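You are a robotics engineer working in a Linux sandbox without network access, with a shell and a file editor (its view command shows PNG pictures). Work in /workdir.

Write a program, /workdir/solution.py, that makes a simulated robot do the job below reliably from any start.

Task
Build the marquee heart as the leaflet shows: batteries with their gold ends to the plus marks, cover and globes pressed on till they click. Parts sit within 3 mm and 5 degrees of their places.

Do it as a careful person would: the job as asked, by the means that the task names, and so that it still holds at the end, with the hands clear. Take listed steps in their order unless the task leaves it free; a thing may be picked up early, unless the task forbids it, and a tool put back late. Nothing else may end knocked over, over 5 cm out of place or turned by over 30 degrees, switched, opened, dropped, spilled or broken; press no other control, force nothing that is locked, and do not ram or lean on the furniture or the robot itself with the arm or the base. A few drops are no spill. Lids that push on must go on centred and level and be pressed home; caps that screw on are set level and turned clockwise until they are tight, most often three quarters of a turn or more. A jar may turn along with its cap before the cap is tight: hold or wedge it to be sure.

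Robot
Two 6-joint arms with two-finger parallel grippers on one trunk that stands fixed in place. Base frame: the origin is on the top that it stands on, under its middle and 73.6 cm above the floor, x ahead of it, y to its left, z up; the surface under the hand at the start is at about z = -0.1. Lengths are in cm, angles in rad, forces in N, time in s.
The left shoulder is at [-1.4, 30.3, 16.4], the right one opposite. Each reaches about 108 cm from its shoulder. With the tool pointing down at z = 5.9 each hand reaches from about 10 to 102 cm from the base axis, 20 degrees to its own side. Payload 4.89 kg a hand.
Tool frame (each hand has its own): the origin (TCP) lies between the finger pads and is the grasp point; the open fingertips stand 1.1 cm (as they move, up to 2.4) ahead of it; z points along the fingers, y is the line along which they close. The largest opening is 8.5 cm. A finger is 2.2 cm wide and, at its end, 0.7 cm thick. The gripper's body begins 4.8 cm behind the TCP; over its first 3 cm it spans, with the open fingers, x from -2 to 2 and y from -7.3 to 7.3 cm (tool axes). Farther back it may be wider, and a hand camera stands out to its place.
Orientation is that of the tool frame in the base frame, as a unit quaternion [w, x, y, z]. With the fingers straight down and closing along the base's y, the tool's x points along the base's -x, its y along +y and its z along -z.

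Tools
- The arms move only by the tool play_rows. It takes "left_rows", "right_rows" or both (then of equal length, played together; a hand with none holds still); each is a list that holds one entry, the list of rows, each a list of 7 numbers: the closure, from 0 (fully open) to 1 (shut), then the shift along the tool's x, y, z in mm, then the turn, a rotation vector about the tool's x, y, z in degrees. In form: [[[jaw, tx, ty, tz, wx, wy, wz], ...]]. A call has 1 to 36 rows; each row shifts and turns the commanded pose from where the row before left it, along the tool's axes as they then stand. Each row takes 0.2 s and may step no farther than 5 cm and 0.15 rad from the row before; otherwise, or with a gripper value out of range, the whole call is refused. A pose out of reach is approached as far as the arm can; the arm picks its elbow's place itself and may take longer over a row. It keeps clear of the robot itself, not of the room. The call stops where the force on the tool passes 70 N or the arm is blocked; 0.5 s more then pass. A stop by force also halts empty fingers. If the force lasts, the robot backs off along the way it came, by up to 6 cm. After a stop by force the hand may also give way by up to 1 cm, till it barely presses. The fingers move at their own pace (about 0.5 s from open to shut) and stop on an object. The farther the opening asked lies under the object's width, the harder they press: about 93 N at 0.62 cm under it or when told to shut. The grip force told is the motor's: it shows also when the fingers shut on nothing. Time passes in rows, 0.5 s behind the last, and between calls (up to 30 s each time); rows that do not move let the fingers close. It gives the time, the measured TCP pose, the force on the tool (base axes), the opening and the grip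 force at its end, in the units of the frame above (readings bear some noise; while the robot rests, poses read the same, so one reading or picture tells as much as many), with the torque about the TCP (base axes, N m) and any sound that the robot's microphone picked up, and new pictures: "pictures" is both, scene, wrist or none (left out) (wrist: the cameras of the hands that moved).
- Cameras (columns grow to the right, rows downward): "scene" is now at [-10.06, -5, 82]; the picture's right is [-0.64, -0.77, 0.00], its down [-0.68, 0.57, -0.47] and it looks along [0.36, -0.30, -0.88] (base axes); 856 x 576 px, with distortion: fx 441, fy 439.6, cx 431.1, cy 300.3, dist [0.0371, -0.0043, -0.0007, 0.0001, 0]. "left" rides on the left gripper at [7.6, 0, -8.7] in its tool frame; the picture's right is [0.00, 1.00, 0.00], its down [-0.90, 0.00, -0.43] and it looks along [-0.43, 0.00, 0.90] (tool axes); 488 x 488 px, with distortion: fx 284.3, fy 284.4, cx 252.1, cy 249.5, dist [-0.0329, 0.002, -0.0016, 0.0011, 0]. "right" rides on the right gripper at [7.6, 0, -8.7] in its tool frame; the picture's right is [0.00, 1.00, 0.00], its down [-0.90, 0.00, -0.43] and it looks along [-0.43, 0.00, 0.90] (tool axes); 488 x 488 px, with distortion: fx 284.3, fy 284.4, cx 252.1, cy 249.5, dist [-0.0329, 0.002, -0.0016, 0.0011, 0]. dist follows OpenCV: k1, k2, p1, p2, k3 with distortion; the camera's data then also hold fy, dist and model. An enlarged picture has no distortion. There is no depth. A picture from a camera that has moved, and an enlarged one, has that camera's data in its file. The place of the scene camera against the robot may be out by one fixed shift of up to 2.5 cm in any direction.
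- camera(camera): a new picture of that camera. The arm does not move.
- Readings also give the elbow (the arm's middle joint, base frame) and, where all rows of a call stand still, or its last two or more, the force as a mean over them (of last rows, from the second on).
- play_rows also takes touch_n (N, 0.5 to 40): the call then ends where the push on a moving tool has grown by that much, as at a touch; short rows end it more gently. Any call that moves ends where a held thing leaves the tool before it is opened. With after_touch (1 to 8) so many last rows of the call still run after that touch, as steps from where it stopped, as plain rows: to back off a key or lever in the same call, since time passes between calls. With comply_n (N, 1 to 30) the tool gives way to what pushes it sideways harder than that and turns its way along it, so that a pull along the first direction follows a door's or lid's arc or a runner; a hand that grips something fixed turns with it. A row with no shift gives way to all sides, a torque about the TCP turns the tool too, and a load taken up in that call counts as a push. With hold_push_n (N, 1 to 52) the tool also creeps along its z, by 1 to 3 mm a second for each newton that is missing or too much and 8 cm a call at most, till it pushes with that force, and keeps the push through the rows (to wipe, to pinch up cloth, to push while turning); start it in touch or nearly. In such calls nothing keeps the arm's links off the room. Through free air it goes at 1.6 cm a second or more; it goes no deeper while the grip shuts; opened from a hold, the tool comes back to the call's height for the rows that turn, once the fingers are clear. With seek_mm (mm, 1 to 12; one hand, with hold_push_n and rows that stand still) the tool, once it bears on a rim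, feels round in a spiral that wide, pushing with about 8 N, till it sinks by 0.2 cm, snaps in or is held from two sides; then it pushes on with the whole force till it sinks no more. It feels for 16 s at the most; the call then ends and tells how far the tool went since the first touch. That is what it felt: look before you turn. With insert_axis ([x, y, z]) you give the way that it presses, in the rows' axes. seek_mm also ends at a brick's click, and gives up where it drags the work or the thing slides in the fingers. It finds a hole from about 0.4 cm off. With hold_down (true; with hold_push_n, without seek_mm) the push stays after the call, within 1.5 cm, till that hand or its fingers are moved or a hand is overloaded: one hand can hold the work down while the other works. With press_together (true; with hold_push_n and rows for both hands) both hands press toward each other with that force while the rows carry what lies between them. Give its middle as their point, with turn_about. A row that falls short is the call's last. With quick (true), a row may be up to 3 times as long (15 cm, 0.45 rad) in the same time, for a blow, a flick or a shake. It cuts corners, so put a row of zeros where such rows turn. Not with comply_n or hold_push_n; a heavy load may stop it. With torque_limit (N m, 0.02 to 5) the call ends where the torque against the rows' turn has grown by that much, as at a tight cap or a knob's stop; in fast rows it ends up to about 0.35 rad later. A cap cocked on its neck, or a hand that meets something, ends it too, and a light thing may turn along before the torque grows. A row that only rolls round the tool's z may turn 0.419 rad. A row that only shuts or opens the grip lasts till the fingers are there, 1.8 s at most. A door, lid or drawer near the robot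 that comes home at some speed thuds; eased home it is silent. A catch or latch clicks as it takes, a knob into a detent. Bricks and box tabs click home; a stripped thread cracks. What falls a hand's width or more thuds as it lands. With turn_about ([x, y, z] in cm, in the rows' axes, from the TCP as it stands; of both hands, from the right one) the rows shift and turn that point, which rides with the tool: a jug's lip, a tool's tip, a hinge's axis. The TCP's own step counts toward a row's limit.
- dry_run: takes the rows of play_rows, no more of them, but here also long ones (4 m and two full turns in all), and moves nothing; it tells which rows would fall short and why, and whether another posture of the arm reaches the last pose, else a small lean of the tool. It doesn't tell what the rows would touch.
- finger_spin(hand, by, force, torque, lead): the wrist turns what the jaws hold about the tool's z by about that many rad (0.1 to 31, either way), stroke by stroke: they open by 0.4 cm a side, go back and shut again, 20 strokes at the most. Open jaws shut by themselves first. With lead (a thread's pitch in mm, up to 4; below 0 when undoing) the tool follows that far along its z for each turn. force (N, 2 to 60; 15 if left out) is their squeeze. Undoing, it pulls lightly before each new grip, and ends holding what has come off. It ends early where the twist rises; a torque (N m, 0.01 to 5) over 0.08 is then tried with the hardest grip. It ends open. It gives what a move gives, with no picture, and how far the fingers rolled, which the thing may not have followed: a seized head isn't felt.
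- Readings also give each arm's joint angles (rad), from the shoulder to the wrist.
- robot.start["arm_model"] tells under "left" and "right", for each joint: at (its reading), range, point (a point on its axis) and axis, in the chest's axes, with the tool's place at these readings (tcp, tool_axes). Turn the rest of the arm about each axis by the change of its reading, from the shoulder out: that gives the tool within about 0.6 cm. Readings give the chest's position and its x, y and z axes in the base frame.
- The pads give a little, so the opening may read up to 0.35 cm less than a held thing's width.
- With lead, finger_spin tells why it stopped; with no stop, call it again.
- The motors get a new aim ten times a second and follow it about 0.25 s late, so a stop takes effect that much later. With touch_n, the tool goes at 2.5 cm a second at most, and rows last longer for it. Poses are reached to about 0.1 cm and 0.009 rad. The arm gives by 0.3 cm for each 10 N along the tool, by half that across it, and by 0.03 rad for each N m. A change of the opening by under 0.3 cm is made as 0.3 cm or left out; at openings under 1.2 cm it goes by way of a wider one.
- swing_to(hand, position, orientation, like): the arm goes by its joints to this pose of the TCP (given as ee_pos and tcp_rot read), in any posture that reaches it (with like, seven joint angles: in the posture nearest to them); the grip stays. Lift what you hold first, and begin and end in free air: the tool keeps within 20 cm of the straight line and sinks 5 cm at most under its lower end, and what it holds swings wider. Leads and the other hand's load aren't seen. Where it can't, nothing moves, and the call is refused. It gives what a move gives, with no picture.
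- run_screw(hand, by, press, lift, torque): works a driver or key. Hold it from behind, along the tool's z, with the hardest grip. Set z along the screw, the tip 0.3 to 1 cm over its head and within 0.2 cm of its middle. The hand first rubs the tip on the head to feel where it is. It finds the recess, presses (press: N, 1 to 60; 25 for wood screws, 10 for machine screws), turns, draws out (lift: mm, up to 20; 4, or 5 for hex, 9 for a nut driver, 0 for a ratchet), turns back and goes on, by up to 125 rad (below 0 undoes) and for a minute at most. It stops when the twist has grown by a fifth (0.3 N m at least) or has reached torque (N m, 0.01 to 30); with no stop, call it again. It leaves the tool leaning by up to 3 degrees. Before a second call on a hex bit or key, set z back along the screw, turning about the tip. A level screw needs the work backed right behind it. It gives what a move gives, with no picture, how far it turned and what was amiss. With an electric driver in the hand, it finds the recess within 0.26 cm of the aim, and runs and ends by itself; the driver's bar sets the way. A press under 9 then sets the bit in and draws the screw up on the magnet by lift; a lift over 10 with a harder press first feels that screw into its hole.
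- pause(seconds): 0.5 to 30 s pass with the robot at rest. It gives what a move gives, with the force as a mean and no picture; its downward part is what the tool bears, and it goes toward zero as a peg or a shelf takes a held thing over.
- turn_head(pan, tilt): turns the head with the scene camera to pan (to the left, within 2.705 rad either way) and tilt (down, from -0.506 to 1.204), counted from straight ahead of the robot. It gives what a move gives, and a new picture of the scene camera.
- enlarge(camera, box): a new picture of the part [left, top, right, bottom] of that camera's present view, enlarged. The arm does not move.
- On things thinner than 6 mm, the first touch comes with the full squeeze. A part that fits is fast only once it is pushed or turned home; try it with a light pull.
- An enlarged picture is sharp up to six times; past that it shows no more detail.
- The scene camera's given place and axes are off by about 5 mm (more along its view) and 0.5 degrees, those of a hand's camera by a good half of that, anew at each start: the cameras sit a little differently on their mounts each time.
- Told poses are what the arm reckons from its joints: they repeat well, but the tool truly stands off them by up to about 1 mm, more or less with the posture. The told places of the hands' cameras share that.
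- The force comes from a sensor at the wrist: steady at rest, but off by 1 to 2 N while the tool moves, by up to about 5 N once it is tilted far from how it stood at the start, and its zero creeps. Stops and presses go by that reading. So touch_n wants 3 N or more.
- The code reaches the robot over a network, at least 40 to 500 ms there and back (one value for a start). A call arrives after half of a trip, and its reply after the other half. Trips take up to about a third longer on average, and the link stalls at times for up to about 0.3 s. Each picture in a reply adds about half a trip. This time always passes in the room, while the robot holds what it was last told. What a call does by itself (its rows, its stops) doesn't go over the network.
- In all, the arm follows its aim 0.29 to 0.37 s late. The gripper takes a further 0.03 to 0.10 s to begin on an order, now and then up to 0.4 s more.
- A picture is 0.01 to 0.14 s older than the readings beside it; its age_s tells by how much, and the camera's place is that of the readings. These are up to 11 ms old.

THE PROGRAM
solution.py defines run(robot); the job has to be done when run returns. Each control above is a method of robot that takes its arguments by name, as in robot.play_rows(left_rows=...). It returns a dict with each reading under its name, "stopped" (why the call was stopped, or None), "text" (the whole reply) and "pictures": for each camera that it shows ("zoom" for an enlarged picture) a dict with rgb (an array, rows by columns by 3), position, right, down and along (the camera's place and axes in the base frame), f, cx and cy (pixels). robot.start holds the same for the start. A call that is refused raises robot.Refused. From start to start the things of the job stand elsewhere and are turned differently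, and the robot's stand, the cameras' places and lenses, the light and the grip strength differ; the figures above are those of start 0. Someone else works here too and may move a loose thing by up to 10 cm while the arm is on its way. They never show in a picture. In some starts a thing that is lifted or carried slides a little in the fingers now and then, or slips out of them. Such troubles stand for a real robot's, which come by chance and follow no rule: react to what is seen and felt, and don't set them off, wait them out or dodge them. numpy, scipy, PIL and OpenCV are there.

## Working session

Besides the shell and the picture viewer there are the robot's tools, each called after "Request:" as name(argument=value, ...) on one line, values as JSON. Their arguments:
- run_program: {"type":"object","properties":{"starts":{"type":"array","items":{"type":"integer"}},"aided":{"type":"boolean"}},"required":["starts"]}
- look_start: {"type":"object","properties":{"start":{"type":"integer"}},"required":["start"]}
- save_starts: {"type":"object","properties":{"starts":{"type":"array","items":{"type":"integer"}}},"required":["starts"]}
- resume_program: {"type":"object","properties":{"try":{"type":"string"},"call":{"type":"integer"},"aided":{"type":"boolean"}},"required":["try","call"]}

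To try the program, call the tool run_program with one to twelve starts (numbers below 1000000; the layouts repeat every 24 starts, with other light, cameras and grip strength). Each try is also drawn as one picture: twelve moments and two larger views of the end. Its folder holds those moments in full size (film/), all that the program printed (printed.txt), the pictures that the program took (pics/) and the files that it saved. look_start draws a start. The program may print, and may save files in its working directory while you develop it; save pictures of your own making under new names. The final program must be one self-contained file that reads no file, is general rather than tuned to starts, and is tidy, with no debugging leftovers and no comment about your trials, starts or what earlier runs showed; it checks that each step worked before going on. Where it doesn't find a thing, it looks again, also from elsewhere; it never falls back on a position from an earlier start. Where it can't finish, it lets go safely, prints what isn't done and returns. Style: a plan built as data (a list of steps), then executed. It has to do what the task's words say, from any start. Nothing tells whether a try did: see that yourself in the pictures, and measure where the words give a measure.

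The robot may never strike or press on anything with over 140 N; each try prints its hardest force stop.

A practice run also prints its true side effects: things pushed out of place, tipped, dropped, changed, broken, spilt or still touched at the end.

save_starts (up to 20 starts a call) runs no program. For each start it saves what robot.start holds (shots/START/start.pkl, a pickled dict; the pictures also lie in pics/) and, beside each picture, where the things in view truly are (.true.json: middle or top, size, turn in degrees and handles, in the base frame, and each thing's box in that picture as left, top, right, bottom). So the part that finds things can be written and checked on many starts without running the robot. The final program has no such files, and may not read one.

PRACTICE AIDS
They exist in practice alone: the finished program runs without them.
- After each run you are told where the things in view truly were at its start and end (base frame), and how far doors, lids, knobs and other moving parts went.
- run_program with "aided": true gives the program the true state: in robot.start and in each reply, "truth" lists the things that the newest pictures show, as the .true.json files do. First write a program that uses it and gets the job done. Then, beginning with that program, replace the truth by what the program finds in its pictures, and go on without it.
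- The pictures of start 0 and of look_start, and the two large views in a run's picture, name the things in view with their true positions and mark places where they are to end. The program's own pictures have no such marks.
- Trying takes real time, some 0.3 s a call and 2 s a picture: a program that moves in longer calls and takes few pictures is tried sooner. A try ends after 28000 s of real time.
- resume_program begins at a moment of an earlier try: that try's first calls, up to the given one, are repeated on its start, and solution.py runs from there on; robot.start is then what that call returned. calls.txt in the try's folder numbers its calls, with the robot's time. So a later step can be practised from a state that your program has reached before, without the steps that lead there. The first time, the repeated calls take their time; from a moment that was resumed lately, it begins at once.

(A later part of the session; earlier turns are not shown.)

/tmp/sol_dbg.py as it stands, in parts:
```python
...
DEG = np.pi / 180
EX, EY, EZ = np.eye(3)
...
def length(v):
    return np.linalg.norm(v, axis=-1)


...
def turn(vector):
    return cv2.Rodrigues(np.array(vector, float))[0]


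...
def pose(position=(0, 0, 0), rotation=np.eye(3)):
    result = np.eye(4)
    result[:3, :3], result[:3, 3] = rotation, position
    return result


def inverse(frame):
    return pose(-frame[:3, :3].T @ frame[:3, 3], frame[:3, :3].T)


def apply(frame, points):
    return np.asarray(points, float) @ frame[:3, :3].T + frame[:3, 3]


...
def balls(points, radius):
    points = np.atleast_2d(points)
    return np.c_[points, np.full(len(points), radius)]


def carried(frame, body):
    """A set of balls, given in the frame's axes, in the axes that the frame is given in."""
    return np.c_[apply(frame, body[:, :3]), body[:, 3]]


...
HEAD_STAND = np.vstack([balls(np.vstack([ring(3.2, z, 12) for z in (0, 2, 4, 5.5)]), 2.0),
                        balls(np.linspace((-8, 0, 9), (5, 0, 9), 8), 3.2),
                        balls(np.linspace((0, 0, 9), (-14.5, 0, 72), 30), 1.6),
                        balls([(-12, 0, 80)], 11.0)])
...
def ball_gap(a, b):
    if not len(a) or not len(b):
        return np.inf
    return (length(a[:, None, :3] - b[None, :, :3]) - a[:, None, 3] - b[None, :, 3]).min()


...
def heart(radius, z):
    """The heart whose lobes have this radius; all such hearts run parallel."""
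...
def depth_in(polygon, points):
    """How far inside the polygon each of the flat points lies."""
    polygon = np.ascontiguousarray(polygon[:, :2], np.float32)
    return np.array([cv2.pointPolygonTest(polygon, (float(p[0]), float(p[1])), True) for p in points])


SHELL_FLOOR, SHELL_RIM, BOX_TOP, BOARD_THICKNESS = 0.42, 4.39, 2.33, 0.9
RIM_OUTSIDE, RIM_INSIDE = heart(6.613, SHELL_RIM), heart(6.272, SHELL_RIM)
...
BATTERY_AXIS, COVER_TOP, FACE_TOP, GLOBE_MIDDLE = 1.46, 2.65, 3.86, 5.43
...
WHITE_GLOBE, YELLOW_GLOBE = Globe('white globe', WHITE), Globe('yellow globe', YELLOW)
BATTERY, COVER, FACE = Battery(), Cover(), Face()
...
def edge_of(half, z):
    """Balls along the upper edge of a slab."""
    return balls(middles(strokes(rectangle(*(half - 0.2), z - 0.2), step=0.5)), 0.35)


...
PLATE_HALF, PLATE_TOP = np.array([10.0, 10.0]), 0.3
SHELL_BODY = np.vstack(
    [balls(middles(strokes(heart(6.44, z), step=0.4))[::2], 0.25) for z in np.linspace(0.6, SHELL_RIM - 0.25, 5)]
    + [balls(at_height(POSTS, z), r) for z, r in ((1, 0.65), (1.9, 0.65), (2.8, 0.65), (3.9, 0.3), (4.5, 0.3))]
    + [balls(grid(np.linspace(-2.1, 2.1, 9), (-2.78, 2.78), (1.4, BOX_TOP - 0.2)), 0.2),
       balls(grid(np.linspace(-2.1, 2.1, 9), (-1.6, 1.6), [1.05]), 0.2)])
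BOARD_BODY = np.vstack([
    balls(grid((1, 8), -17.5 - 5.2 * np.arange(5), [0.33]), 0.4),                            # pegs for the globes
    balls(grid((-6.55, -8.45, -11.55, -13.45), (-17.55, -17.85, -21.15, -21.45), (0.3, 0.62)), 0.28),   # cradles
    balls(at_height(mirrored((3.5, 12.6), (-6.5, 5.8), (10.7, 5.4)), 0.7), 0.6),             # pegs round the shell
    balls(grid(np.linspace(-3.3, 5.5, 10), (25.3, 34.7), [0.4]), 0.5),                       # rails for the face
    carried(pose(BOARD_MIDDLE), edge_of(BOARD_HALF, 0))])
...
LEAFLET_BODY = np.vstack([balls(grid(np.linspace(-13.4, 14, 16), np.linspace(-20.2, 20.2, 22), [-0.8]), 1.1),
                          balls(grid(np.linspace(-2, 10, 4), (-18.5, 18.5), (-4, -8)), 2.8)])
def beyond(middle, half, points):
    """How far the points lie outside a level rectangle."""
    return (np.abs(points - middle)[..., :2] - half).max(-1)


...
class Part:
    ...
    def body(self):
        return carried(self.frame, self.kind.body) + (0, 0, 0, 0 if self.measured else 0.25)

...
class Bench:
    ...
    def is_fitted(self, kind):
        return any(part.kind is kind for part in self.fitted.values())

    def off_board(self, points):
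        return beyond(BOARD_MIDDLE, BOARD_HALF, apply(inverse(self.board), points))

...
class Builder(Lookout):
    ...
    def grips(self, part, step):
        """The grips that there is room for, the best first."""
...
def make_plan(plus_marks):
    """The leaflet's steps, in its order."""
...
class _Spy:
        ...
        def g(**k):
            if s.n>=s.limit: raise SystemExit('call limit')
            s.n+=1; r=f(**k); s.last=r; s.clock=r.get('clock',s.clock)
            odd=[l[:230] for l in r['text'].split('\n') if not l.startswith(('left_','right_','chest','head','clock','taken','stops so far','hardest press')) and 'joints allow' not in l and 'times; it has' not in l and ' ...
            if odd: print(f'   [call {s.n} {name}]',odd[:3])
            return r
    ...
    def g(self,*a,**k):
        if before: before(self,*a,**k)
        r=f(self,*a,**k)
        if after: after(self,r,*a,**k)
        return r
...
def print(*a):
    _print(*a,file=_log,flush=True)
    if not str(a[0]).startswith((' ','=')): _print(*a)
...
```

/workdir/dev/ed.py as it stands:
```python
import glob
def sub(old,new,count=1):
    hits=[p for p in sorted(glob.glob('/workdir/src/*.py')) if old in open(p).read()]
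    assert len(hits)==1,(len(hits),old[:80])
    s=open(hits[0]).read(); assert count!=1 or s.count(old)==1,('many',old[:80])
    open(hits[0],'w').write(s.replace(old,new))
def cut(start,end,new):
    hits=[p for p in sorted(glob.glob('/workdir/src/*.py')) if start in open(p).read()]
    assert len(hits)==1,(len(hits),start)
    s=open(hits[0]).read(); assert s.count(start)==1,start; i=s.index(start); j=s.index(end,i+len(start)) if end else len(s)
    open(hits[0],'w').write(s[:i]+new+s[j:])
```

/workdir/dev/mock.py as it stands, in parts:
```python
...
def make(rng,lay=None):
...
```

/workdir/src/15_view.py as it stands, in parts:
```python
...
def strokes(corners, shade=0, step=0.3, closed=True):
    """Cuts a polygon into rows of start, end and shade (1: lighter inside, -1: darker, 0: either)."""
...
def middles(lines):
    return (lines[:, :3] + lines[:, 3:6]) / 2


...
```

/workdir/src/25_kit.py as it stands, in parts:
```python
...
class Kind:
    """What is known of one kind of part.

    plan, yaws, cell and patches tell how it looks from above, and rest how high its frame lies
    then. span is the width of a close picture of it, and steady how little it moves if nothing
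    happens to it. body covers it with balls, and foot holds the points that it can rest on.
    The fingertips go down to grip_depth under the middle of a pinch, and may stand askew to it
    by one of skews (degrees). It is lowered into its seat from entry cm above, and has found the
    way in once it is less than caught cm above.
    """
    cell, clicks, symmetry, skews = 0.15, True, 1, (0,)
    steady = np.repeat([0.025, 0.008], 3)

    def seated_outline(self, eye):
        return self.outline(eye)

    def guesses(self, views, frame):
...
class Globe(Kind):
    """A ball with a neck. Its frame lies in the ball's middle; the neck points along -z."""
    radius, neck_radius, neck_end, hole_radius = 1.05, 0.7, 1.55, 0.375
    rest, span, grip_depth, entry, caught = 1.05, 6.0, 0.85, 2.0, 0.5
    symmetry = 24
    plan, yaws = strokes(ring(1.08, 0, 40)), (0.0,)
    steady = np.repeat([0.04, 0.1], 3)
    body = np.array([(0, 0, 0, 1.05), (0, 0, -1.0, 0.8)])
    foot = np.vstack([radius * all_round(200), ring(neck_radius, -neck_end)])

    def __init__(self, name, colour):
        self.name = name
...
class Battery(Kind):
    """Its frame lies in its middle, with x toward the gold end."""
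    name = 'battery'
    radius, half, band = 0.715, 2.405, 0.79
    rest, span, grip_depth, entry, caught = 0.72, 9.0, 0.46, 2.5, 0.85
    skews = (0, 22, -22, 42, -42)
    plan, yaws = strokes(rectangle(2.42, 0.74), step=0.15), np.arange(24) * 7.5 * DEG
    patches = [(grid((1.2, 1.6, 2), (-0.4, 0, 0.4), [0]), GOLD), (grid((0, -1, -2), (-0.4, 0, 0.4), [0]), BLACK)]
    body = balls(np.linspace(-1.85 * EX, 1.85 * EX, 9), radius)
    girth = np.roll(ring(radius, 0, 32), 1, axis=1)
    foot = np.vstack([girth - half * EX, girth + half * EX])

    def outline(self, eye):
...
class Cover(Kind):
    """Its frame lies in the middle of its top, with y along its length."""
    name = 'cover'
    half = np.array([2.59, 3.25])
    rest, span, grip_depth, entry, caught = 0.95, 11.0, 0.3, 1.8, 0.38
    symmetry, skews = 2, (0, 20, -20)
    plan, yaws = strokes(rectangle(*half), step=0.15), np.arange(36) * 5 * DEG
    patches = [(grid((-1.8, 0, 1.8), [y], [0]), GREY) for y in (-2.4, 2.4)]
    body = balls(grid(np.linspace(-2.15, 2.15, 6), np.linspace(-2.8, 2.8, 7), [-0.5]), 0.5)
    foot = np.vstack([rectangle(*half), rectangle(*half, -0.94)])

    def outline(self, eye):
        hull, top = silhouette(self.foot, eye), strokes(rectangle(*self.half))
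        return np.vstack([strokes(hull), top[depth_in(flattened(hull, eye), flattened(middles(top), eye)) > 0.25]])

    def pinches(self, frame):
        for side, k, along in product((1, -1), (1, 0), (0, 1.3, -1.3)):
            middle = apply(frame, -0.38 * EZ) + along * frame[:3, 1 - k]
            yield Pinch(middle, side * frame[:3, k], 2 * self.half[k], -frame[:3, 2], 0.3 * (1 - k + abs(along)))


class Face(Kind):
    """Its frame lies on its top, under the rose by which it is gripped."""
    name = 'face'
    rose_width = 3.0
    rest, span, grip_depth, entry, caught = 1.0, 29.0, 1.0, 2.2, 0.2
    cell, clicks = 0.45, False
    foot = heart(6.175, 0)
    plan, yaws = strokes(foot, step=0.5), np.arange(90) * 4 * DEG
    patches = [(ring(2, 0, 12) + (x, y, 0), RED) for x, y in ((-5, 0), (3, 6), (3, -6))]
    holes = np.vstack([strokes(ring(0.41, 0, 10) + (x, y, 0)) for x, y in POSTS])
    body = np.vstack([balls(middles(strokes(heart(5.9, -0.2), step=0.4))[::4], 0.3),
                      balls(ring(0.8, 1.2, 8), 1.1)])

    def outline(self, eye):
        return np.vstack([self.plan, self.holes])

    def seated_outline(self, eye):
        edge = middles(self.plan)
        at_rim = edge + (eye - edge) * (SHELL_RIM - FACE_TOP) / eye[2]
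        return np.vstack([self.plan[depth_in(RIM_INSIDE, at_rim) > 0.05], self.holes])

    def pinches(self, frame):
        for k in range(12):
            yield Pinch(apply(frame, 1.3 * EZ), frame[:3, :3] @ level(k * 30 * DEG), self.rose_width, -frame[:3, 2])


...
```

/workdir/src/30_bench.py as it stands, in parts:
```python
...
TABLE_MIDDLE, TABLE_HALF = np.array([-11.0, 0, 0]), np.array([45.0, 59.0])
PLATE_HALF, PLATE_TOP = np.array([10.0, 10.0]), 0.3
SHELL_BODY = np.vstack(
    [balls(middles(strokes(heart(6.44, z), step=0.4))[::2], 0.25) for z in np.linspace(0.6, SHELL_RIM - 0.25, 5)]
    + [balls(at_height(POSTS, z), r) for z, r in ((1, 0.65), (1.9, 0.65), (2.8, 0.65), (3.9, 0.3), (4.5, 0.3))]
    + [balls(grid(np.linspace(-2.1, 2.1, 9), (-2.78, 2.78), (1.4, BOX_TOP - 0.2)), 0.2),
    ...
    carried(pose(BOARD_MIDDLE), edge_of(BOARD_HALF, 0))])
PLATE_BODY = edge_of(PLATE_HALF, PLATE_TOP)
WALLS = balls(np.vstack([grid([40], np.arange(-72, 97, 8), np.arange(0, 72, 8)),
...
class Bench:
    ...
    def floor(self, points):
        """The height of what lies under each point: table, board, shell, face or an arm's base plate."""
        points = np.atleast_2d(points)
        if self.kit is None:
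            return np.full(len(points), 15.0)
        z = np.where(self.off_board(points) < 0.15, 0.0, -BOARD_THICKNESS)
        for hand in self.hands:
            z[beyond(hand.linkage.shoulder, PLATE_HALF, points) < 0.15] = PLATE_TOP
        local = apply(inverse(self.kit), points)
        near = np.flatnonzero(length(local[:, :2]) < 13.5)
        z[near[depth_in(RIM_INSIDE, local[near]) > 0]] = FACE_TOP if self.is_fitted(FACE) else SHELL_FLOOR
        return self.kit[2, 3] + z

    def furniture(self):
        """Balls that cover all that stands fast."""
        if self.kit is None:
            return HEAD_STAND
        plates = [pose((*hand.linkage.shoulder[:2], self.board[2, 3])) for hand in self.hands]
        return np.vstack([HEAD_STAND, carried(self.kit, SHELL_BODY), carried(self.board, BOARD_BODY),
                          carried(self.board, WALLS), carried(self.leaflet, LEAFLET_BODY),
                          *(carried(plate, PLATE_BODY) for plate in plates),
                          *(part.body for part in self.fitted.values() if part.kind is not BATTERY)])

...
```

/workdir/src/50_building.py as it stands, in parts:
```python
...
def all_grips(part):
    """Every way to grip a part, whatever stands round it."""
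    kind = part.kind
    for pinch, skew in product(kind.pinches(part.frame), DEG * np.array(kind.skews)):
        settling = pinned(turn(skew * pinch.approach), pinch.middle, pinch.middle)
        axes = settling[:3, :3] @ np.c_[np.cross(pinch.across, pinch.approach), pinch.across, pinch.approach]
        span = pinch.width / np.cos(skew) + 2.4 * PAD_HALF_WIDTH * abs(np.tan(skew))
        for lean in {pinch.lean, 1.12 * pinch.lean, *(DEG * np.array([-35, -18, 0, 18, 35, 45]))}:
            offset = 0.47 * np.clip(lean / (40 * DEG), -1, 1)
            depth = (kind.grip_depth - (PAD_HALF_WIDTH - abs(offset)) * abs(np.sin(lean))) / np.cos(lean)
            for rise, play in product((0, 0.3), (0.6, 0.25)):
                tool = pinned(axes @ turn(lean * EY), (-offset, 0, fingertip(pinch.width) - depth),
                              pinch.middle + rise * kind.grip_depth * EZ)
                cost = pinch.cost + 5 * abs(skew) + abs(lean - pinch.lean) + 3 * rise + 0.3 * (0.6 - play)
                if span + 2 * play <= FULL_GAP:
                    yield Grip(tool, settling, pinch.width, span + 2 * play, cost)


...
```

View /workdir/pics/a.png

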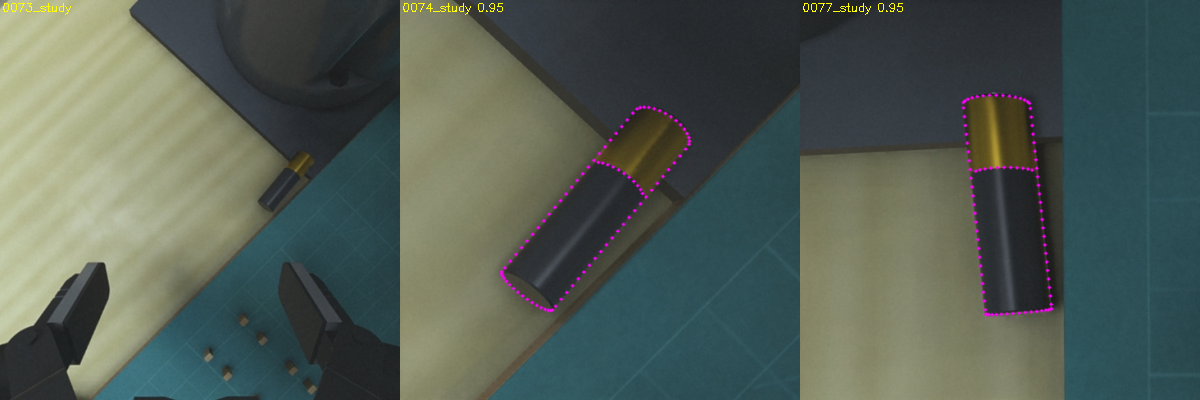

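```bash
cd /workdir && cat > dev/t.py <<'P'
from ed import *
# plate
sub("PLATE_HALF, PLATE_TOP = np.array([10.0, 10.0]), 0.3\n","PLATE_HALF = np.array([10.0, 10.0])   # each arm stands on a plate, whose top is the base frame's z = 0\n")
sub("PLATE_BODY = edge_of(PLATE_HALF, PLATE_TOP)","PLATE_BODY = edge_of(PLATE_HALF, 0)")
sub('''            z[beyond(hand.linkage.shoulder, PLATE_HALF, points) < 0.15] = PLATE_TOP
''','''            z = np.where(beyond(hand.linkage.shoulder, PLATE_HALF, points) < 0.15, np.maximum(z, -self.board[2, 3]), z)
''')
sub("pose((*hand.linkage.shoulder[:2], self.board[2, 3]))","pose(hand.linkage.shoulder * (1, 1, 0))")
sub('''        z[near[depth_in(RIM_INSIDE, local[near]) > 0]] = FACE_TOP if self.is_fitted(FACE) else SHELL_FLOOR
        return self.kit[2, 3] + z''','''        inside = near[depth_in(RIM_INSIDE, local[near]) > 0]
        z[inside] = points[inside, 2] - local[inside, 2] + (FACE_TOP if self.is_fitted(FACE) else SHELL_FLOOR)
        return z''')
sub("z = np.where(self.off_board(points) < 0.15, 0.0, -BOARD_THICKNESS)","z = self.board[2, 3] - BOARD_THICKNESS * (self.off_board(points) > 0.15)")
sub("np.maximum(z, -self.board[2, 3])","np.maximum(z, 0)")
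# rim
sub('''    [balls(middles(strokes(heart(6.44, z), step=0.4))[::2], 0.25) for z in np.linspace(0.6, SHELL_RIM - 0.25, 5)]
''','''    [balls(middles(strokes(heart(6.44, z), step=0.4))[::2], 0.3) for z in (0.6, 1.5, 2.4, 3.3)]
    + [balls(middles(strokes(heart(6.44, SHELL_RIM - 0.17), step=0.3)), 0.28)]
''')
# corner depth
sub("            depth = (kind.grip_depth - (PAD","            deepest = kind.corner_depth if abs(lean) > 15 * DEG else kind.grip_depth\n            depth = (deepest - (PAD")
sub('''    The fingertips go down to grip_depth under the middle of a pinch, and may stand askew to it
    by one of skews (degrees). It is lowered into its seat from entry cm above, and has found the
    way in once it is less than caught cm above.''','''    The fingertips go down to grip_depth under the middle of a pinch (leaning, to corner_depth), and
    may stand askew to it by one of skews (degrees). It is lowered into its seat from entry cm above,
    and has found the way in once it is less than caught cm above.''')
sub("rest, span, grip_depth, entry, caught = 1.05, 6.0, 0.85, 2.0, 0.5","rest, span, grip_depth, corner_depth, entry, caught = 1.05, 6.0, 0.85, 0.85, 2.0, 0.5")
sub("rest, span, grip_depth, entry, caught = 0.72, 9.0, 0.46, 2.5, 0.85","rest, span, grip_depth, corner_depth, entry, caught = 0.72, 9.0, 0.46, 0.57, 2.5, 0.85")
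sub("rest, span, grip_depth, entry, caught = 0.95, 11.0, 0.3, 1.8, 0.38","rest, span, grip_depth, corner_depth, entry, caught = 0.95, 11.0, 0.3, 0.38, 1.8, 0.38")
sub("rest, span, grip_depth, entry, caught = 1.0, 29.0, 1.0, 2.2, 0.2","rest, span, grip_depth, corner_depth, entry, caught = 1.0, 29.0, 1.0, 1.0, 2.2, 0.2")
P
python3 dev/t.py; grep -n "def strokes" -A16 src/15_view.py
cat > dev/mc.py <<'P'
"""Monte Carlo: is there a grip for a part anywhere? mc.py seed0 seed1"""
from mock import *
REG={BATTERY:((-27,10),(-44,-7)),COVER:((-23,-3),(-43,-18)),WHITE_GLOBE:((-15,22),(-48,6))}
def sample(rng,B,kind):
    b=B.bench
    while True:
        p=apply(b.board,(rng.uniform(*REG[kind][0]),rng.uniform(*REG[kind][1]),0)); R=turn(rng.uniform(-3.2,3.2)*EZ)
        if kind is WHITE_GLOBE: R=R@turn(rng.choice([76,90])*DEG*EY)
        if depth_in(RIM_OUTSIDE,[apply(inverse(b.kit),p)])[0]>0: continue
        fl=b.board[2,3]-(BOARD_THICKNESS if b.off_board(p)>0 else 0)
        p[2]=fl+kind.rest; part=Part(kind,pose(p,R),True)
        if min(length((part.body[:,:3]-h.linkage.shoulder)[:,:2]).min() for h in b.hands)<9.5: continue
        if ball_gap(part.body,np.vstack([HEAD_STAND,carried(b.kit,SHELL_BODY),carried(b.board,BOARD_BODY),carried(b.leaflet,LEAFLET_BODY)]))>-0.12: return part
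def one(seed):
    rng=np.random.default_rng(seed); B,lay=make(rng); b=B.bench; plan=make_plan(b.plus_marks)
    st=[plan[0],plan[0],plan[2],plan[4],plan[4]][seed%5]; part=sample(rng,B,st.kind); b.loose=[part]
    return B,lay,st,part
if __name__=='__main__':
  n={}
  for seed in range(int(sys.argv[1]),int(sys.argv[2])):
    B,lay,st,part=one(seed); b=B.bench; B.seatings=lambda *a:[1]; cs=[]
    for h in ([b.right] if lay[1]<-20 else b.hands[::-1]):
        B.hand=h; g=next(B.grips(part,st),None)
        if g: cs.append(g.cost); break
    n.setdefault(st.kind.name,[]).append(cs[0] if cs else 99)
    if not cs: print(seed,st.kind.name,lay,apply(inverse(b.kit),part.position).round(1),'dBase %.1f'%length((part.position-b.right.linkage.shoulder)[:2]),'edge %.1f'%b.off_board(part.position),'shell %.1f'%-depth_in(RIM_OUTSIDE,[apply(inverse(b.kit),part.position)])[0],flush=True)
  print({k:(len(v),int((np.array(v)>90).sum())) for k,v in n.items()})
P
(timeout 500 python3 dev/mc.py 0 750 >/tmp/m1 &); timeout 500 python3 dev/mc.py 750 1500; sleep 20; cat /tmp/m1
```

```text
85:def strokes(corners, shade=0, step=0.3, closed=True):
86-    """Cuts a polygon into rows of start, end and shade (1: lighter inside, -1: darker, 0: either)."""
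87-    corners = np.asarray(corners, float)
88-    rows = []
89-    for a, b in zip(corners, np.roll(corners, -1, 0)[:len(corners) if closed else -1]):
90-        cuts = np.linspace(a, b, max(1, round(length(b - a) / step)) + 1)
91-        rows.append(np.c_[cuts[:-1], cuts[1:], np.full(len(cuts) - 1, shade)])
92-    return np.vstack(rows)
93-
94-
95-def middles(lines):
96-    return (lines[:, :3] + lines[:, 3:6]) / 2
97-
98-
99-def flattened(points, eye):
100-    """The points as an eye that looks at the origin sees them, to the scale of things at the origin."""
101-    local = (points - eye) @ swing(EZ, unit(-eye))
824 white globe (31.1, -49.8, -2) [-14.2   0.5   1. ] dBase 12.9 edge -2.8 shell 2.7
829 white globe (30.6, -39.9, 3) [20.4  4.   0.2] dBase 45.3 edge 5.4 shell 10.3
863 white globe (39.2, -50.1, 6) [21.  -9.8  0.2] dBase 57.3 edge 6.0 shell 11.5
915 battery (29.5, -39.9, -4) [-18.6 -23.4  -0.2] dBase 20.1 edge 1.6 shell 21.7
925 battery (37.8, -38.2, 0) [-22.6 -11.9  -0.2] dBase 12.1 edge 5.6 shell 16.3
951 battery (31.3, 4.5, -7) [-26.4 -13.6  -0.2] dBase 36.2 edge 9.4 shell 20.1
958 white globe (30.8, -43.9, 4) [21.5  1.2  0.2] dBase 46.1 edge 6.5 shell 11.9
965 battery (31.3, -39.6, 6) [-6.3 -8.1  0.7] dBase 21.0 edge -10.7 shell 2.1
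983 white globe (30.6, -46.7, 4) [-12.6   3.2   1. ] dBase 12.0 edge -4.4 shell 3.1
984 white globe (37.7, -48.5, 0) [22.   0.1  0.1] dBase 54.1 edge 7.0 shell 12.6
1003 white globe (29.6, -41.5, 3) [20.9 -9.8  0.2] dBase 45.7 edge 5.9 shell 11.4
1004 white globe (29.0, -43.3, 5) [20.7 -5.9  0.1] dBase 44.5 edge 5.7 shell 10.6
1065 battery (32.3, 7.4, -6) [-17.8  -7.1  -0.2] dBase 44.7 edge 0.8 shell 9.5
1089 white globe (29.3, -40.5, -3) [ 21.2 -13.3   0.2] dBase 45.6 edge 6.2 shell 12.8
1163 white globe (29.8, -42.2, 4) [22.   1.7  0.2] dBase 45.7 edge 7.0 shell 12.2
1164 white globe (38.9, -46.9, 1) [-8.7  4.2  1. ] dBase 24.2 edge -8.3 shell 1.0
1168 white globe (30.3, -46.8, 2) [-13.5  -2.3   1. ] dBase 13.2 edge -3.5 shell 3.0
1189 white globe (31.5, -44.5, -5) [20.9 -4.1  0.2] dBase 46.7 edge 5.9 shell 10.8
1233 white globe (38.5, -38.7, -2) [ 20.5 -24.2   0.2] dBase 56.6 edge 5.5 shell 18.8
1259 white globe (29.0, -52.0, -6) [21.7 -2.8  0.2] dBase 46.8 edge 6.7 shell 11.8
1263 white globe (36.6, 6.8, -6) [ 21.8 -21.5   0.1] dBase 56.1 edge 6.8 shell 17.8
1283 white globe (30.7, -43.2, 5) [-13.8   4.9   1. ] dBase 10.8 edge -3.2 shell 5.1
1338 white globe (34.1, -41.1, 2) [-10.    3.4   1. ] dBase 18.5 edge -7.0 shell 1.4
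1399 white globe (29.2, -42.4, 6) [-11.2  -2.5   1. ] dBase 13.0 edge -5.8 shell 1.6
1453 white globe (36.3, -41.9, 2) [20.9 -5.   0.2] dBase 51.6 edge 5.9 shell 10.8
{'battery': (300, 5), 'cover': (150, 0), 'white globe': (300, 20)}
53 white globe (40.5, 3.2, 2) [21.9 -6.5  0.2] dBase 69.1 edge 6.9 shell 11.9
58 white globe (43.1, -40.2, -5) [ 20.2 -25.2   0.1] dBase 60.4 edge 5.2 shell 19.3
59 white globe (42.2, -49.4, -5) [-11.2   2.5   1. ] dBase 25.6 edge -5.8 shell 1.5
68 white globe (30.5, -38.3, 3) [ 20.  -18.6   0.2] dBase 47.4 edge 5.0 shell 14.5
74 white globe (37.3, -44.1, 0) [20.9 -6.   0.1] dBase 52.8 edge 5.9 shell 10.8
204 white globe (30.6, -51.9, -4) [20.9 -6.8  0.2] dBase 48.5 edge 5.9 shell 10.9
223 white globe (35.6, -42.2, -4) [ 20.8 -19.6   0.1] dBase 53.3 edge 5.8 shell 15.8
239 white globe (29.0, -39.5, -3) [ 19.8 -14.8   0.2] dBase 44.0 edge 4.8 shell 12.2
324 white globe (38.6, -44.0, 5) [21.2  5.   0.2] dBase 53.6 edge 6.2 shell 11.1
334 white globe (35.4, -47.6, -2) [-12.7   0.2   1. ] dBase 17.5 edge -4.3 shell 1.2
351 battery (37.1, -43.9, -7) [-25.2 -11.1  -0.2] dBase 10.9 edge 8.2 shell 17.6
364 white globe (40.0, -49.8, 3) [  5.8 -12.6   1. ] dBase 45.1 edge -9.2 shell 0.9
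378 white globe (31.1, -48.9, 5) [-10.    4.5   1. ] dBase 15.1 edge -7.0 shell 2.2
475 battery (29.2, 5.1, -3) [-22.8  -8.3  -0.2] dBase 40.0 edge 5.8 shell 14.0
503 white globe (30.2, -39.4, -5) [ 21.7 -14.5   0.2] dBase 46.7 edge 6.7 shell 13.8
559 white globe (41.1, -38.1, 5) [21.1  0.8  0.2] dBase 56.4 edge 6.1 shell 11.6
588 white globe (44.9, -38.0, -3) [-11.   -2.2   1. ] dBase 27.9 edge -6.0 shell 1.2
589 white globe (33.2, 4.5, 0) [ -3.5 -10.    1. ] dBase 43.6 edge -13.5 shell 1.5
594 white globe (36.2, 2.2, -1) [-9.2 -3.9  1. ] dBase 45.5 edge -7.8 shell 1.2
604 white globe (29.1, -39.6, -3) [21.7  2.   0.2] dBase 45.0 edge 6.7 shell 11.9
608 white globe (41.8, -38.2, 5) [ 21.5 -15.    0.1] dBase 59.2 edge 6.5 shell 13.8
624 white globe (30.3, 8.8, 6) [21.8 -4.6  0.1] dBase 67.1 edge 6.8 shell 11.8
629 white globe (30.5, 8.2, 5) [21.8 -9.5  0.2] dBase 63.5 edge 6.8 shell 12.1
633 white globe (29.3, -50.5, -4) [21.7 -7.5  0.2] dBase 47.6 edge 6.7 shell 11.7
```

```bash
cd /workdir && wc -l src/* && cat src/50_building*
```

```text
  130 src/10_geometry.py
  196 src/15_view.py
   37 src/17_chart.py
  370 src/20_arm.py
  284 src/25_kit.py
  173 src/30_bench.py
  212 src/40_looking.py
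  408 src/50_building.py
   38 src/60_plan.py
 1848 total
# ---------------------------------------------------------------- handling parts

HOVER, SAFE_HEIGHT = 4.5, 11.0
ATTEMPTS = 20
LIGHT_PUSH, FULL_PUSH = 24.0, 55.0    # a held part would slide in the fingers under more than a light push
FEELING_ROUND = ((0, 0), (0.12, 0), (-0.12, 0), (0, 0.12), (0, -0.12), (0.25, 0), (-0.25, 0),
                 (0.15, 0.15), (-0.15, -0.15), (0.15, -0.15), (-0.15, 0.15))


@dataclass
class Grip:
    """A tool pose at which to shut the fingers; settling is how the part moves as they shut."""
    tool: np.ndarray
    settling: np.ndarray
    width: float
    opening: float
    cost: float
    weighed: bool = False


def likeness(a, b):
    """From 1, where the fingers stand just the same at two tool poses, to 0."""
    return np.exp(-(length(a[:3, 3] - b[:3, 3]) / 1.5) ** 2 - (length(a[:3, 2] - b[:3, 2]) / 0.5) ** 2
                  - (length(np.cross(a[:3, 1], b[:3, 1])) / 0.4) ** 2)


def all_grips(part):
    """Every way to grip a part, whatever stands round it."""
    kind = part.kind
    for pinch, skew in product(kind.pinches(part.frame), DEG * np.array(kind.skews)):
        settling = pinned(turn(skew * pinch.approach), pinch.middle, pinch.middle)
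        axes = settling[:3, :3] @ np.c_[np.cross(pinch.across, pinch.approach), pinch.across, pinch.approach]
        span = pinch.width / np.cos(skew) + 2.4 * PAD_HALF_WIDTH * abs(np.tan(skew))
        for lean in {pinch.lean, 1.12 * pinch.lean, *(DEG * np.array([-35, -18, 0, 18, 35, 45]))}:
            offset = 0.47 * np.clip(lean / (40 * DEG), -1, 1)
            deepest = kind.corner_depth if abs(lean) > 15 * DEG else kind.grip_depth
            depth = (deepest - (PAD_HALF_WIDTH - abs(offset)) * abs(np.sin(lean))) / np.cos(lean)
            for rise, play in product((0, 0.3), (0.6, 0.25)):
                tool = pinned(axes @ turn(lean * EY), (-offset, 0, fingertip(pinch.width) - depth),
                              pinch.middle + rise * kind.grip_depth * EZ)
                cost = pinch.cost + 5 * abs(skew) + abs(lean - pinch.lean) + 3 * rise + 0.3 * (0.6 - play)
                if span + 2 * play <= FULL_GAP:
                    yield Grip(tool, settling, pinch.width, span + 2 * play, cost)


class Builder(Lookout):
    """Carries out the steps of the plan."""

    def __init__(self, robot):
        super().__init__(robot)
        self.held, self.failed_grips = None, []
        self.dead_ends = []             # steps to whose seat no way was found, with how the fingers had to point
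        self.placed = {}                # steps whose part lies in its seat unchecked, with the clicks heard before

    # ---- choosing

    def seatings(self, step, held, width):
        """The tool poses that put a part, held so, in the seat of a step; the roomiest come first."""
        hand, obstacles, options = self.hand, self.bench.obstacles(self.hand), []
        dead_ends = [pointing for failed, pointing in self.dead_ends if failed is step]
        for seat in step.kind.seatings(self.bench.kit @ step.seat, held):
            tool = seat @ inverse(held)
            lean = between(tool[:3, 2], -EZ)
            if lean < 50 * DEG and sum(between(tool[:3, 2], other) < 9 * DEG for other in dead_ends) < 2:
                around, under, arm = hand.clearance(tool, obstacles, width + 0.2)
                if min(around, under) > 0 and arm > 0.5 and hand.elbowroom(shifted(tool, 6 * EZ)) > -0.5:
                    way = np.abs(hand.linkage.joints(tool) - hand.q).max()
                    options.append((0.08 * way + 3 * lean - min(around, 1.2) - 0.1 * min(arm, 6), tool))
        return [tool for _, tool in sorted(options, key=lambda option: option[0])]

    def grips(self, part, step):
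        """The grips that there is room for, the best first."""
        bench, hand = self.bench, self.hand
        fast, clutter = np.vstack([bench.furniture(), bench.other(hand).outline()]), bench.clutter(but=part)
        waiting = list(all_grips(part))
        while waiting:
            grip = waiting.pop(int(np.argmin([grip.cost for grip in waiting])))
            if grip.weighed:
                yield grip
                continue
            around, under, arm = np.min([hand.clearance(grip.tool, fast, gap) for gap in (grip.width, grip.opening)], 0)
            crowd = gripper_gap(grip.tool, grip.opening, clutter)
            if min(around, under) > 0.04 and arm > 0 and crowd > -0.5:
                seats = self.seatings(step, inverse(grip.tool) @ part.frame, grip.width)
                grip.cost += 2.5 * max(0.4 - crowd, 0) + max(0.3 - around, 0) + (0 if seats else 1)
                grip.cost += 1.5 * sum(likeness(grip.tool, other) for other in self.failed_grips)
                grip.weighed = True
                waiting.append(grip)

    # ---- picking up

    def approach(self, part, step):
        """Brings the open fingers over the part. Returns the grip."""
        hand, failed = self.hand, []
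        for grip in self.grips(part, step):
            over = shifted(grip.tool, HOVER * EZ)
            if len(failed) < 10 and not any(np.allclose(over[:3, :3], other) for other in failed):
                path = hand.route(over)
                if path is not None and hand.allowed([*path, grip.tool]):
                    hand.opening = grip.opening
                    hand.travel(path)
                    return grip
                failed.append(over[:3, :3])
        raise Setback(f'the {hand.name} hand has no room to grip the {part.kind.name}')

    def pick(self, part, step):
        hand, kind = self.hand, part.kind
        grip = self.approach(part, step)
        view = hand.picture(part.position, kind.span)
        frame, share = refit_part(kind, [view], part.frame)
        sight = unit(frame[:3, 3] - view.eye)
        shift = np.cross(sight, np.cross(frame[:3, 3] - part.position, sight))
        frame = pose(part.position + shift, frame[:3, :3])
        if share < 0.4 or length(shift) > 0.4:
            raise Setback(f'the {kind.name} is no longer where it was measured')
        tool = shifted(grip.tool, shift * (1, 1, 0))
        self.failed_grips.append(grip.tool)
        hand.slide(shifted(tool, 3 * EZ))
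        if hand.slide(tool, touch_n=7) and hand.aim[2, 3] > tool[2, 3] + 0.25:
            raise Setback(f'the fingers met something beside the {kind.name}')
        hand.jaws(0)
        if not 0.5 * grip.width < hand.gap < grip.width + 0.5:
            raise Setback(f'the fingers did not close on the {kind.name}')
        self.bench.loose.remove(part)
        self.hold(Part(kind, inverse(hand.aim) @ grip.settling @ frame, measured=True))
        hand.slide(shifted(hand.aim, HOVER * EZ), step=1.5)
        self.check_grip()
        self.failed_grips.pop()

    def hold(self, part):
        """Notes what the fingers hold; its frame is in the tool's axes."""
        self.held, self.hand.load = part, part.body if part else NO_BALLS

    def still_holds(self):
        self.hand.jaws(self.hand.opening)
        return self.held is not None and self.hand.gap > 0.6

    def check_grip(self):
        """Measures how the held part sits between the fingers."""
        hand, kind = self.hand, self.held.kind
        view = hand.picture(apply(hand.aim, self.held.position), kind.span)
        expected = view.tool @ self.held.frame
        frame, share = refit_part(kind, [view], expected)
        if share < 0.5:
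            frame, share = fit_part(kind, [view], [frame, *kind.guesses([view], expected)])
        if share < 0.35:
            raise Setback(f'the {kind.name} does not sit well in the fingers')
        self.hold(Part(kind, inverse(view.tool) @ frame, measured=True))

    # ---- putting down

    def release(self, play):
        """Opens the fingers by a little and lifts them clear."""
        hand = self.hand
        self.hold(None)
        hand.jaws(hand.gap + play)
        hand.slide(shifted(hand.aim, 6 * EZ), step=1.5)
        hand.jaws(FULL_GAP)

    def free_spots(self):
        """Spots on the board with room for the held part, the handiest first."""
        bench, hand = self.bench, self.hand
        obstacles = bench.obstacles(hand)

        def cost(spot):
            room = min(ball_gap(balls(spot, 0), obstacles), self.held.kind.span / 2 + 2)
            stretch = max(abs(length((spot - hand.linkage.shoulder)[:2]) - 48) - 8, 0)
            return 0.2 * stretch + 0.02 * length(spot - hand.aim[:3, 3]) - room

        hearts = [bench.kit[:3, 3]] + [part.position for part in bench.loose if part.kind is FACE]
        spots = apply(bench.board, grid(np.arange(-12, 9, 4), np.arange(-37, 38, 3), [0]))
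        return sorted((spot for spot in spots if length(hearts - spot).min() > 15), key=cost)[:10]

    def rests(self, lean):
        """Tool poses that lay the held part on a free spot, those first that suit a new grip."""
        hand, kind = self.hand, self.held.kind
        obstacles, others = self.bench.obstacles(hand), []
        for spot, yaw in product(self.free_spots(), sorted(np.arange(-6, 6) * 30 * DEG, key=abs)):
            rotation = attitude(heading(spot - hand.linkage.shoulder) + yaw, lean)
            frame = pose(spot, rotation @ self.held.frame[:3, :3])
            frame = shifted(frame, (spot[2] - apply(frame, kind.foot)[:, 2].min()) * EZ)
            tool = frame @ inverse(self.held.frame)
            around, under, arm = hand.clearance(tool, obstacles, hand.gap + 1)
            if around > 0.5 and under > -0.3 and arm > 1:
                again = min(all_grips(Part(kind, frame)), key=lambda grip: grip.cost)
                around, _, arm = hand.clearance(again.tool, obstacles, again.opening)
                if around > 0.5 and arm > 2:
                    yield tool
                else:
                    others.append(tool)
        yield from others

    def set_down(self):
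        """Lays the held part on the board, leaning the hand so that it comes to lie well."""
        hand, kind = self.hand, self.held.kind

        def cost(lean):
            tool = pose(rotation=attitude(0, lean))
            frame = tool @ self.held.frame
            drop = apply(frame, kind.foot)[:, 2].min() - gripper_corners(tool, hand.gap)[:, 2].min()
            return kind.unrest(frame[:3, :3]) + 0.05 * abs(lean) + 10 * max(drop - 0.1, 0)

        best = min(np.arange(-38, 53, 2) * DEG, key=cost)
        if not any(hand.travel_to_any((shifted(tool, 3.5 * EZ) for tool in self.rests(lean)), 0.5)
                   for lean in (best, best / 2, 0)):
            raise Setback(f'there is no free spot for the {kind.name}')
        hand.slide(shifted(hand.aim, -2 * EZ), touch_n=6)
        hand.slide(shifted(hand.aim, -1.8 * EZ), step=0.15, touch_n=4)
        self.bench.loose.append(Part(kind, hand.aim @ self.held.frame))
        self.release(1.0)

    # ---- fitting

    def carry(self, step):
        """Brings the held part over its seat. Returns the tool pose that seats it, or None if this grip can't."""
        hand, kind = self.hand, step.kind
        options = self.seatings(step, self.held.frame, hand.gap + 0.2)
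        if not hand.travel_to_any((shifted(tool, kind.entry * EZ) for tool in options), 0.0, -0.5):
            self.dead_ends += [(step, tool[:3, 2]) for tool in options[:1]]
            return None
        self.check_grip()
        options = [seat @ inverse(self.held.frame) for seat in kind.seatings(self.bench.kit @ step.seat, self.held.frame)]
        tool = min(options, key=lambda tool: length(turn_vector(tool[:3, :3].T @ hand.aim[:3, :3])))
        hand.slide(shifted(tool, kind.entry * EZ))
        return tool

    def press(self, kind, home, rest_force, limit, clicks):
        """Pushes down, ever harder, till the part has clicked and the tool bears firmly at the height of home.

        Under load the arm gives way sideways, which would cock the part, so the aim is set against that.
        Under the full push the part is rocked a little.
        """
        hand, rocking = self.hand, list(ring(0.25, 0, 6)) if limit == FULL_PUSH else []
        aim, start = hand.aim, hand.measured()[:3, 3]
        for _ in range(24):
            force, place = hand.read('force') - rest_force, hand.measured()[:3, 3]
            clicked = hand.clicks > clicks or not kind.clicks
            if place[2] < home - 0.35 or (clicked and force[2] > (7 if place[2] < home + 0.15 else LIGHT_PUSH)):
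                break
            move = (start - place + force / STIFFNESS) * (1, 1, 0)
            if force[2] < limit:
                move[2] = -min(0.22, (limit + 2 - force[2]) / STIFFNESS)
            elif rocking:
                move += rocking.pop()
            else:
                break
            hand.slide(shifted(hand.aim, np.clip(move, -0.5, 0.5)))
        place = hand.measured()[:3, 3]
        hand.slide(shifted(aim, (*(place - start)[:2], place[2] - aim[2, 3] - 0.03)))

    def insert(self, step, tool):
        """Lowers the held part into its seat; where it lands on an edge, tries again a little aside."""
        hand, kind, clicks = self.hand, step.kind, self.hand.clicks
        rest_force = hand.read('force')
        across = unit(tool[:3, 1] * (1, 1, 0))
        for ahead, aside in FEELING_ROUND:
            target = shifted(tool, ahead * np.cross(across, EZ) + aside * across)
            hand.slide(shifted(target, (hand.aim[2, 3] - tool[2, 3]) * EZ))
            touched = hand.slide(shifted(target, -0.6 * EZ), step=0.2, touch_n=6)
            if not touched and hand.clicks == clicks:
                raise Setback(f'the {kind.name} met nothing at its seat')
            if hand.clicks > clicks or hand.aim[2, 3] < tool[2, 3] + kind.caught:
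                self.press(kind, tool[2, 3], rest_force, LIGHT_PUSH, clicks)
                return
            hand.slide(shifted(hand.aim, 0.6 * EZ))
        raise Setback(f'the {kind.name} does not go into its seat')

    def press_home(self, step, position):
        """Presses on a part that lies in its seat, with the tips of the shut fingers."""
        hand, kind, seat = self.hand, step.kind, self.bench.kit @ step.seat
        above = position + ((kind.body[:, 2] + kind.body[:, 3]).max() + 3.5) * EZ
        hand.jaws(0)
        for lean in DEG * np.array([0, 20, -20, 38, -38]):
            tip = (-0.9 * PAD_HALF_WIDTH * np.sign(lean), 0, fingertip(0))
            over = [pinned(attitude(heading(seat[:3, 0]) + k * np.pi / 2, lean), tip, above) for k in range(4)]
            over = [tool for tool in over if hand.elbowroom(shifted(tool, -5 * EZ)) > -0.2]
            if hand.travel_to_any(sorted(over, key=lambda tool: between(tool[:3, 0], hand.aim[:3, 0])), 0.3, 0.0):
                home = hand.aim[2, 3] - 3.5 - (position[2] - seat[2, 3])
                hand.slide(shifted(hand.aim, -2 * EZ), touch_n=6)
                rest_force, clicks = hand.read('force'), hand.clicks
                hand.slide(shifted(hand.aim, -2.5 * EZ), step=0.2, touch_n=6)
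                self.press(kind, home, rest_force, FULL_PUSH if kind.clicks else LIGHT_PUSH, clicks)
                hand.slide(shifted(hand.aim, 6 * EZ))
                break
        hand.jaws(FULL_GAP)

    def secure(self, step):
        """Checks that the part has clicked into its seat, and presses it home if it has not."""
        bench, kind = self.bench, step.kind
        for presses_left in (2, 1, 0):
            frame = self.inspect(step)
            seat = bench.kit @ step.seat
            position = (seat if frame is None else frame)[:3, 3]
            sits, clicked = self.sits(step, frame), kind.clicks and self.hand.clicks > self.placed[step]
            if (clicked and (sits or not presses_left)) or (sits and not kind.clicks):
                bench.fitted[step] = Part(kind, seat, measured=True)
                break
            if not clicked and presses_left and length((position - seat[:3, 3])[:2]) < 0.4:
                self.press_home(step, position)
        del self.placed[step]
        if step not in bench.fitted:
            bench.loose.append(Part(kind, seat if frame is None else frame, doubt=-1))
            raise Setback(f'the {kind.name} has not taken its seat')

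    # ---- the steps

    def hand_for(self, part):
        def cost(hand):
            reach = max(length((place - hand.linkage.shoulder)[:2]) for place in (part.position, self.bench.kit[:3, 3]))
            failures = sum(mishap.hand is hand and not mishap.not_there for mishap in self.bench.mishaps_with(part))
            return (max(reach - 61, 0) / 10) ** 2 + failures + 1.2 * (hand is not self.hand)

        return min(self.bench.hands, key=cost)

    def fetch(self, step):
        part = self.find(step.kind)
        hand = self.hand_for(part)
        try:
            self.take_over(hand)
            self.study(part)
            self.pick(part, step)
        except Setback as trouble:
            self.bench.mishaps.append(Mishap(hand, part.kind, part.position, isinstance(trouble, NotThere)))
            raise

    def place(self, step):
        """Puts the held part into its seat, or lays it down for a better grip. Returns whether it is in."""
        tool, clicks = self.carry(step), self.hand.clicks
        if tool is None:
            self.set_down()
            return False
        try:
            self.insert(step, tool)
        except Setback:
            if self.hand.clicks == clicks and self.still_holds():
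                raise
        self.placed[step] = clicks
        self.release(0.5)
        return True

    def attempt(self, step):
        """Takes a step on from where it stands. Returns whether it is done."""
        if step not in self.placed:
            if self.held is None:
                self.fetch(step)
            if not self.place(step):
                return False
        self.secure(step)
        return True

    def free_hand(self):
        """After a setback: lays down what is still held, and leaves the hand open and clear."""
        hand = self.hand
        below = np.append(hand.aim[:2, 3], self.bench.floor(hand.aim[:3, 3]))
        if self.still_holds():
            hand.rise(below[2] + SAFE_HEIGHT)
            self.set_down()
            return
        if self.held:
            self.bench.loose.append(Part(self.held.kind, pose(below + self.held.kind.rest * EZ), doubt=-1))
            self.hold(None)
        elif hand.opening == 0:
            hand.jaws(hand.gap + 0.6)
        hand.rise(below[2] + SAFE_HEIGHT)
        hand.jaws(FULL_GAP)

    def recover(self):
        for _ in range(3):
            try:
                return self.free_hand()
            except Setback as trouble:
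                print(f'freeing the hand: {trouble}')

    def persist(self, name, action, *arguments):
        """Repeats an action till it reports success. Returns whether it did."""
        for _ in range(ATTEMPTS):
            try:
                if action(*arguments):
                    return True
            except Setback as trouble:
                print(f'{name}: {trouble}')
                self.recover()
        return False

    def do(self, step):
        return step in self.bench.fitted or self.persist(step.name, self.attempt, step)

    def prepare(self):
        """Finds the shell, the leaflet's stand, the plus marks and the loose parts."""
        for hand in self.bench.hands:
            hand.rise(PARKING_HEIGHT)
        self.bench.kit = None
        self.find_shell()
        self.find_leaflet()
        self.park(self.bench.other(self.hand), self.bench.kit[1, 3])
        self.find_plus_marks(self.calibrate())
        self.survey(SURVEY)
        return True

    def withdraw(self):
        """Takes the working hand away, empty. What found no free spot is lowered where it is."""
        bench, hand = self.bench, self.hand
        if self.held:
            hand.slide(shifted(hand.aim, (bench.floor(hand.aim[:3, 3]) - hand.aim[2, 3]) * EZ), touch_n=5)
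            self.release(1.0)
        if bench.kit is not None:
            self.park(hand, bench.kit[1, 3])
        return True
```

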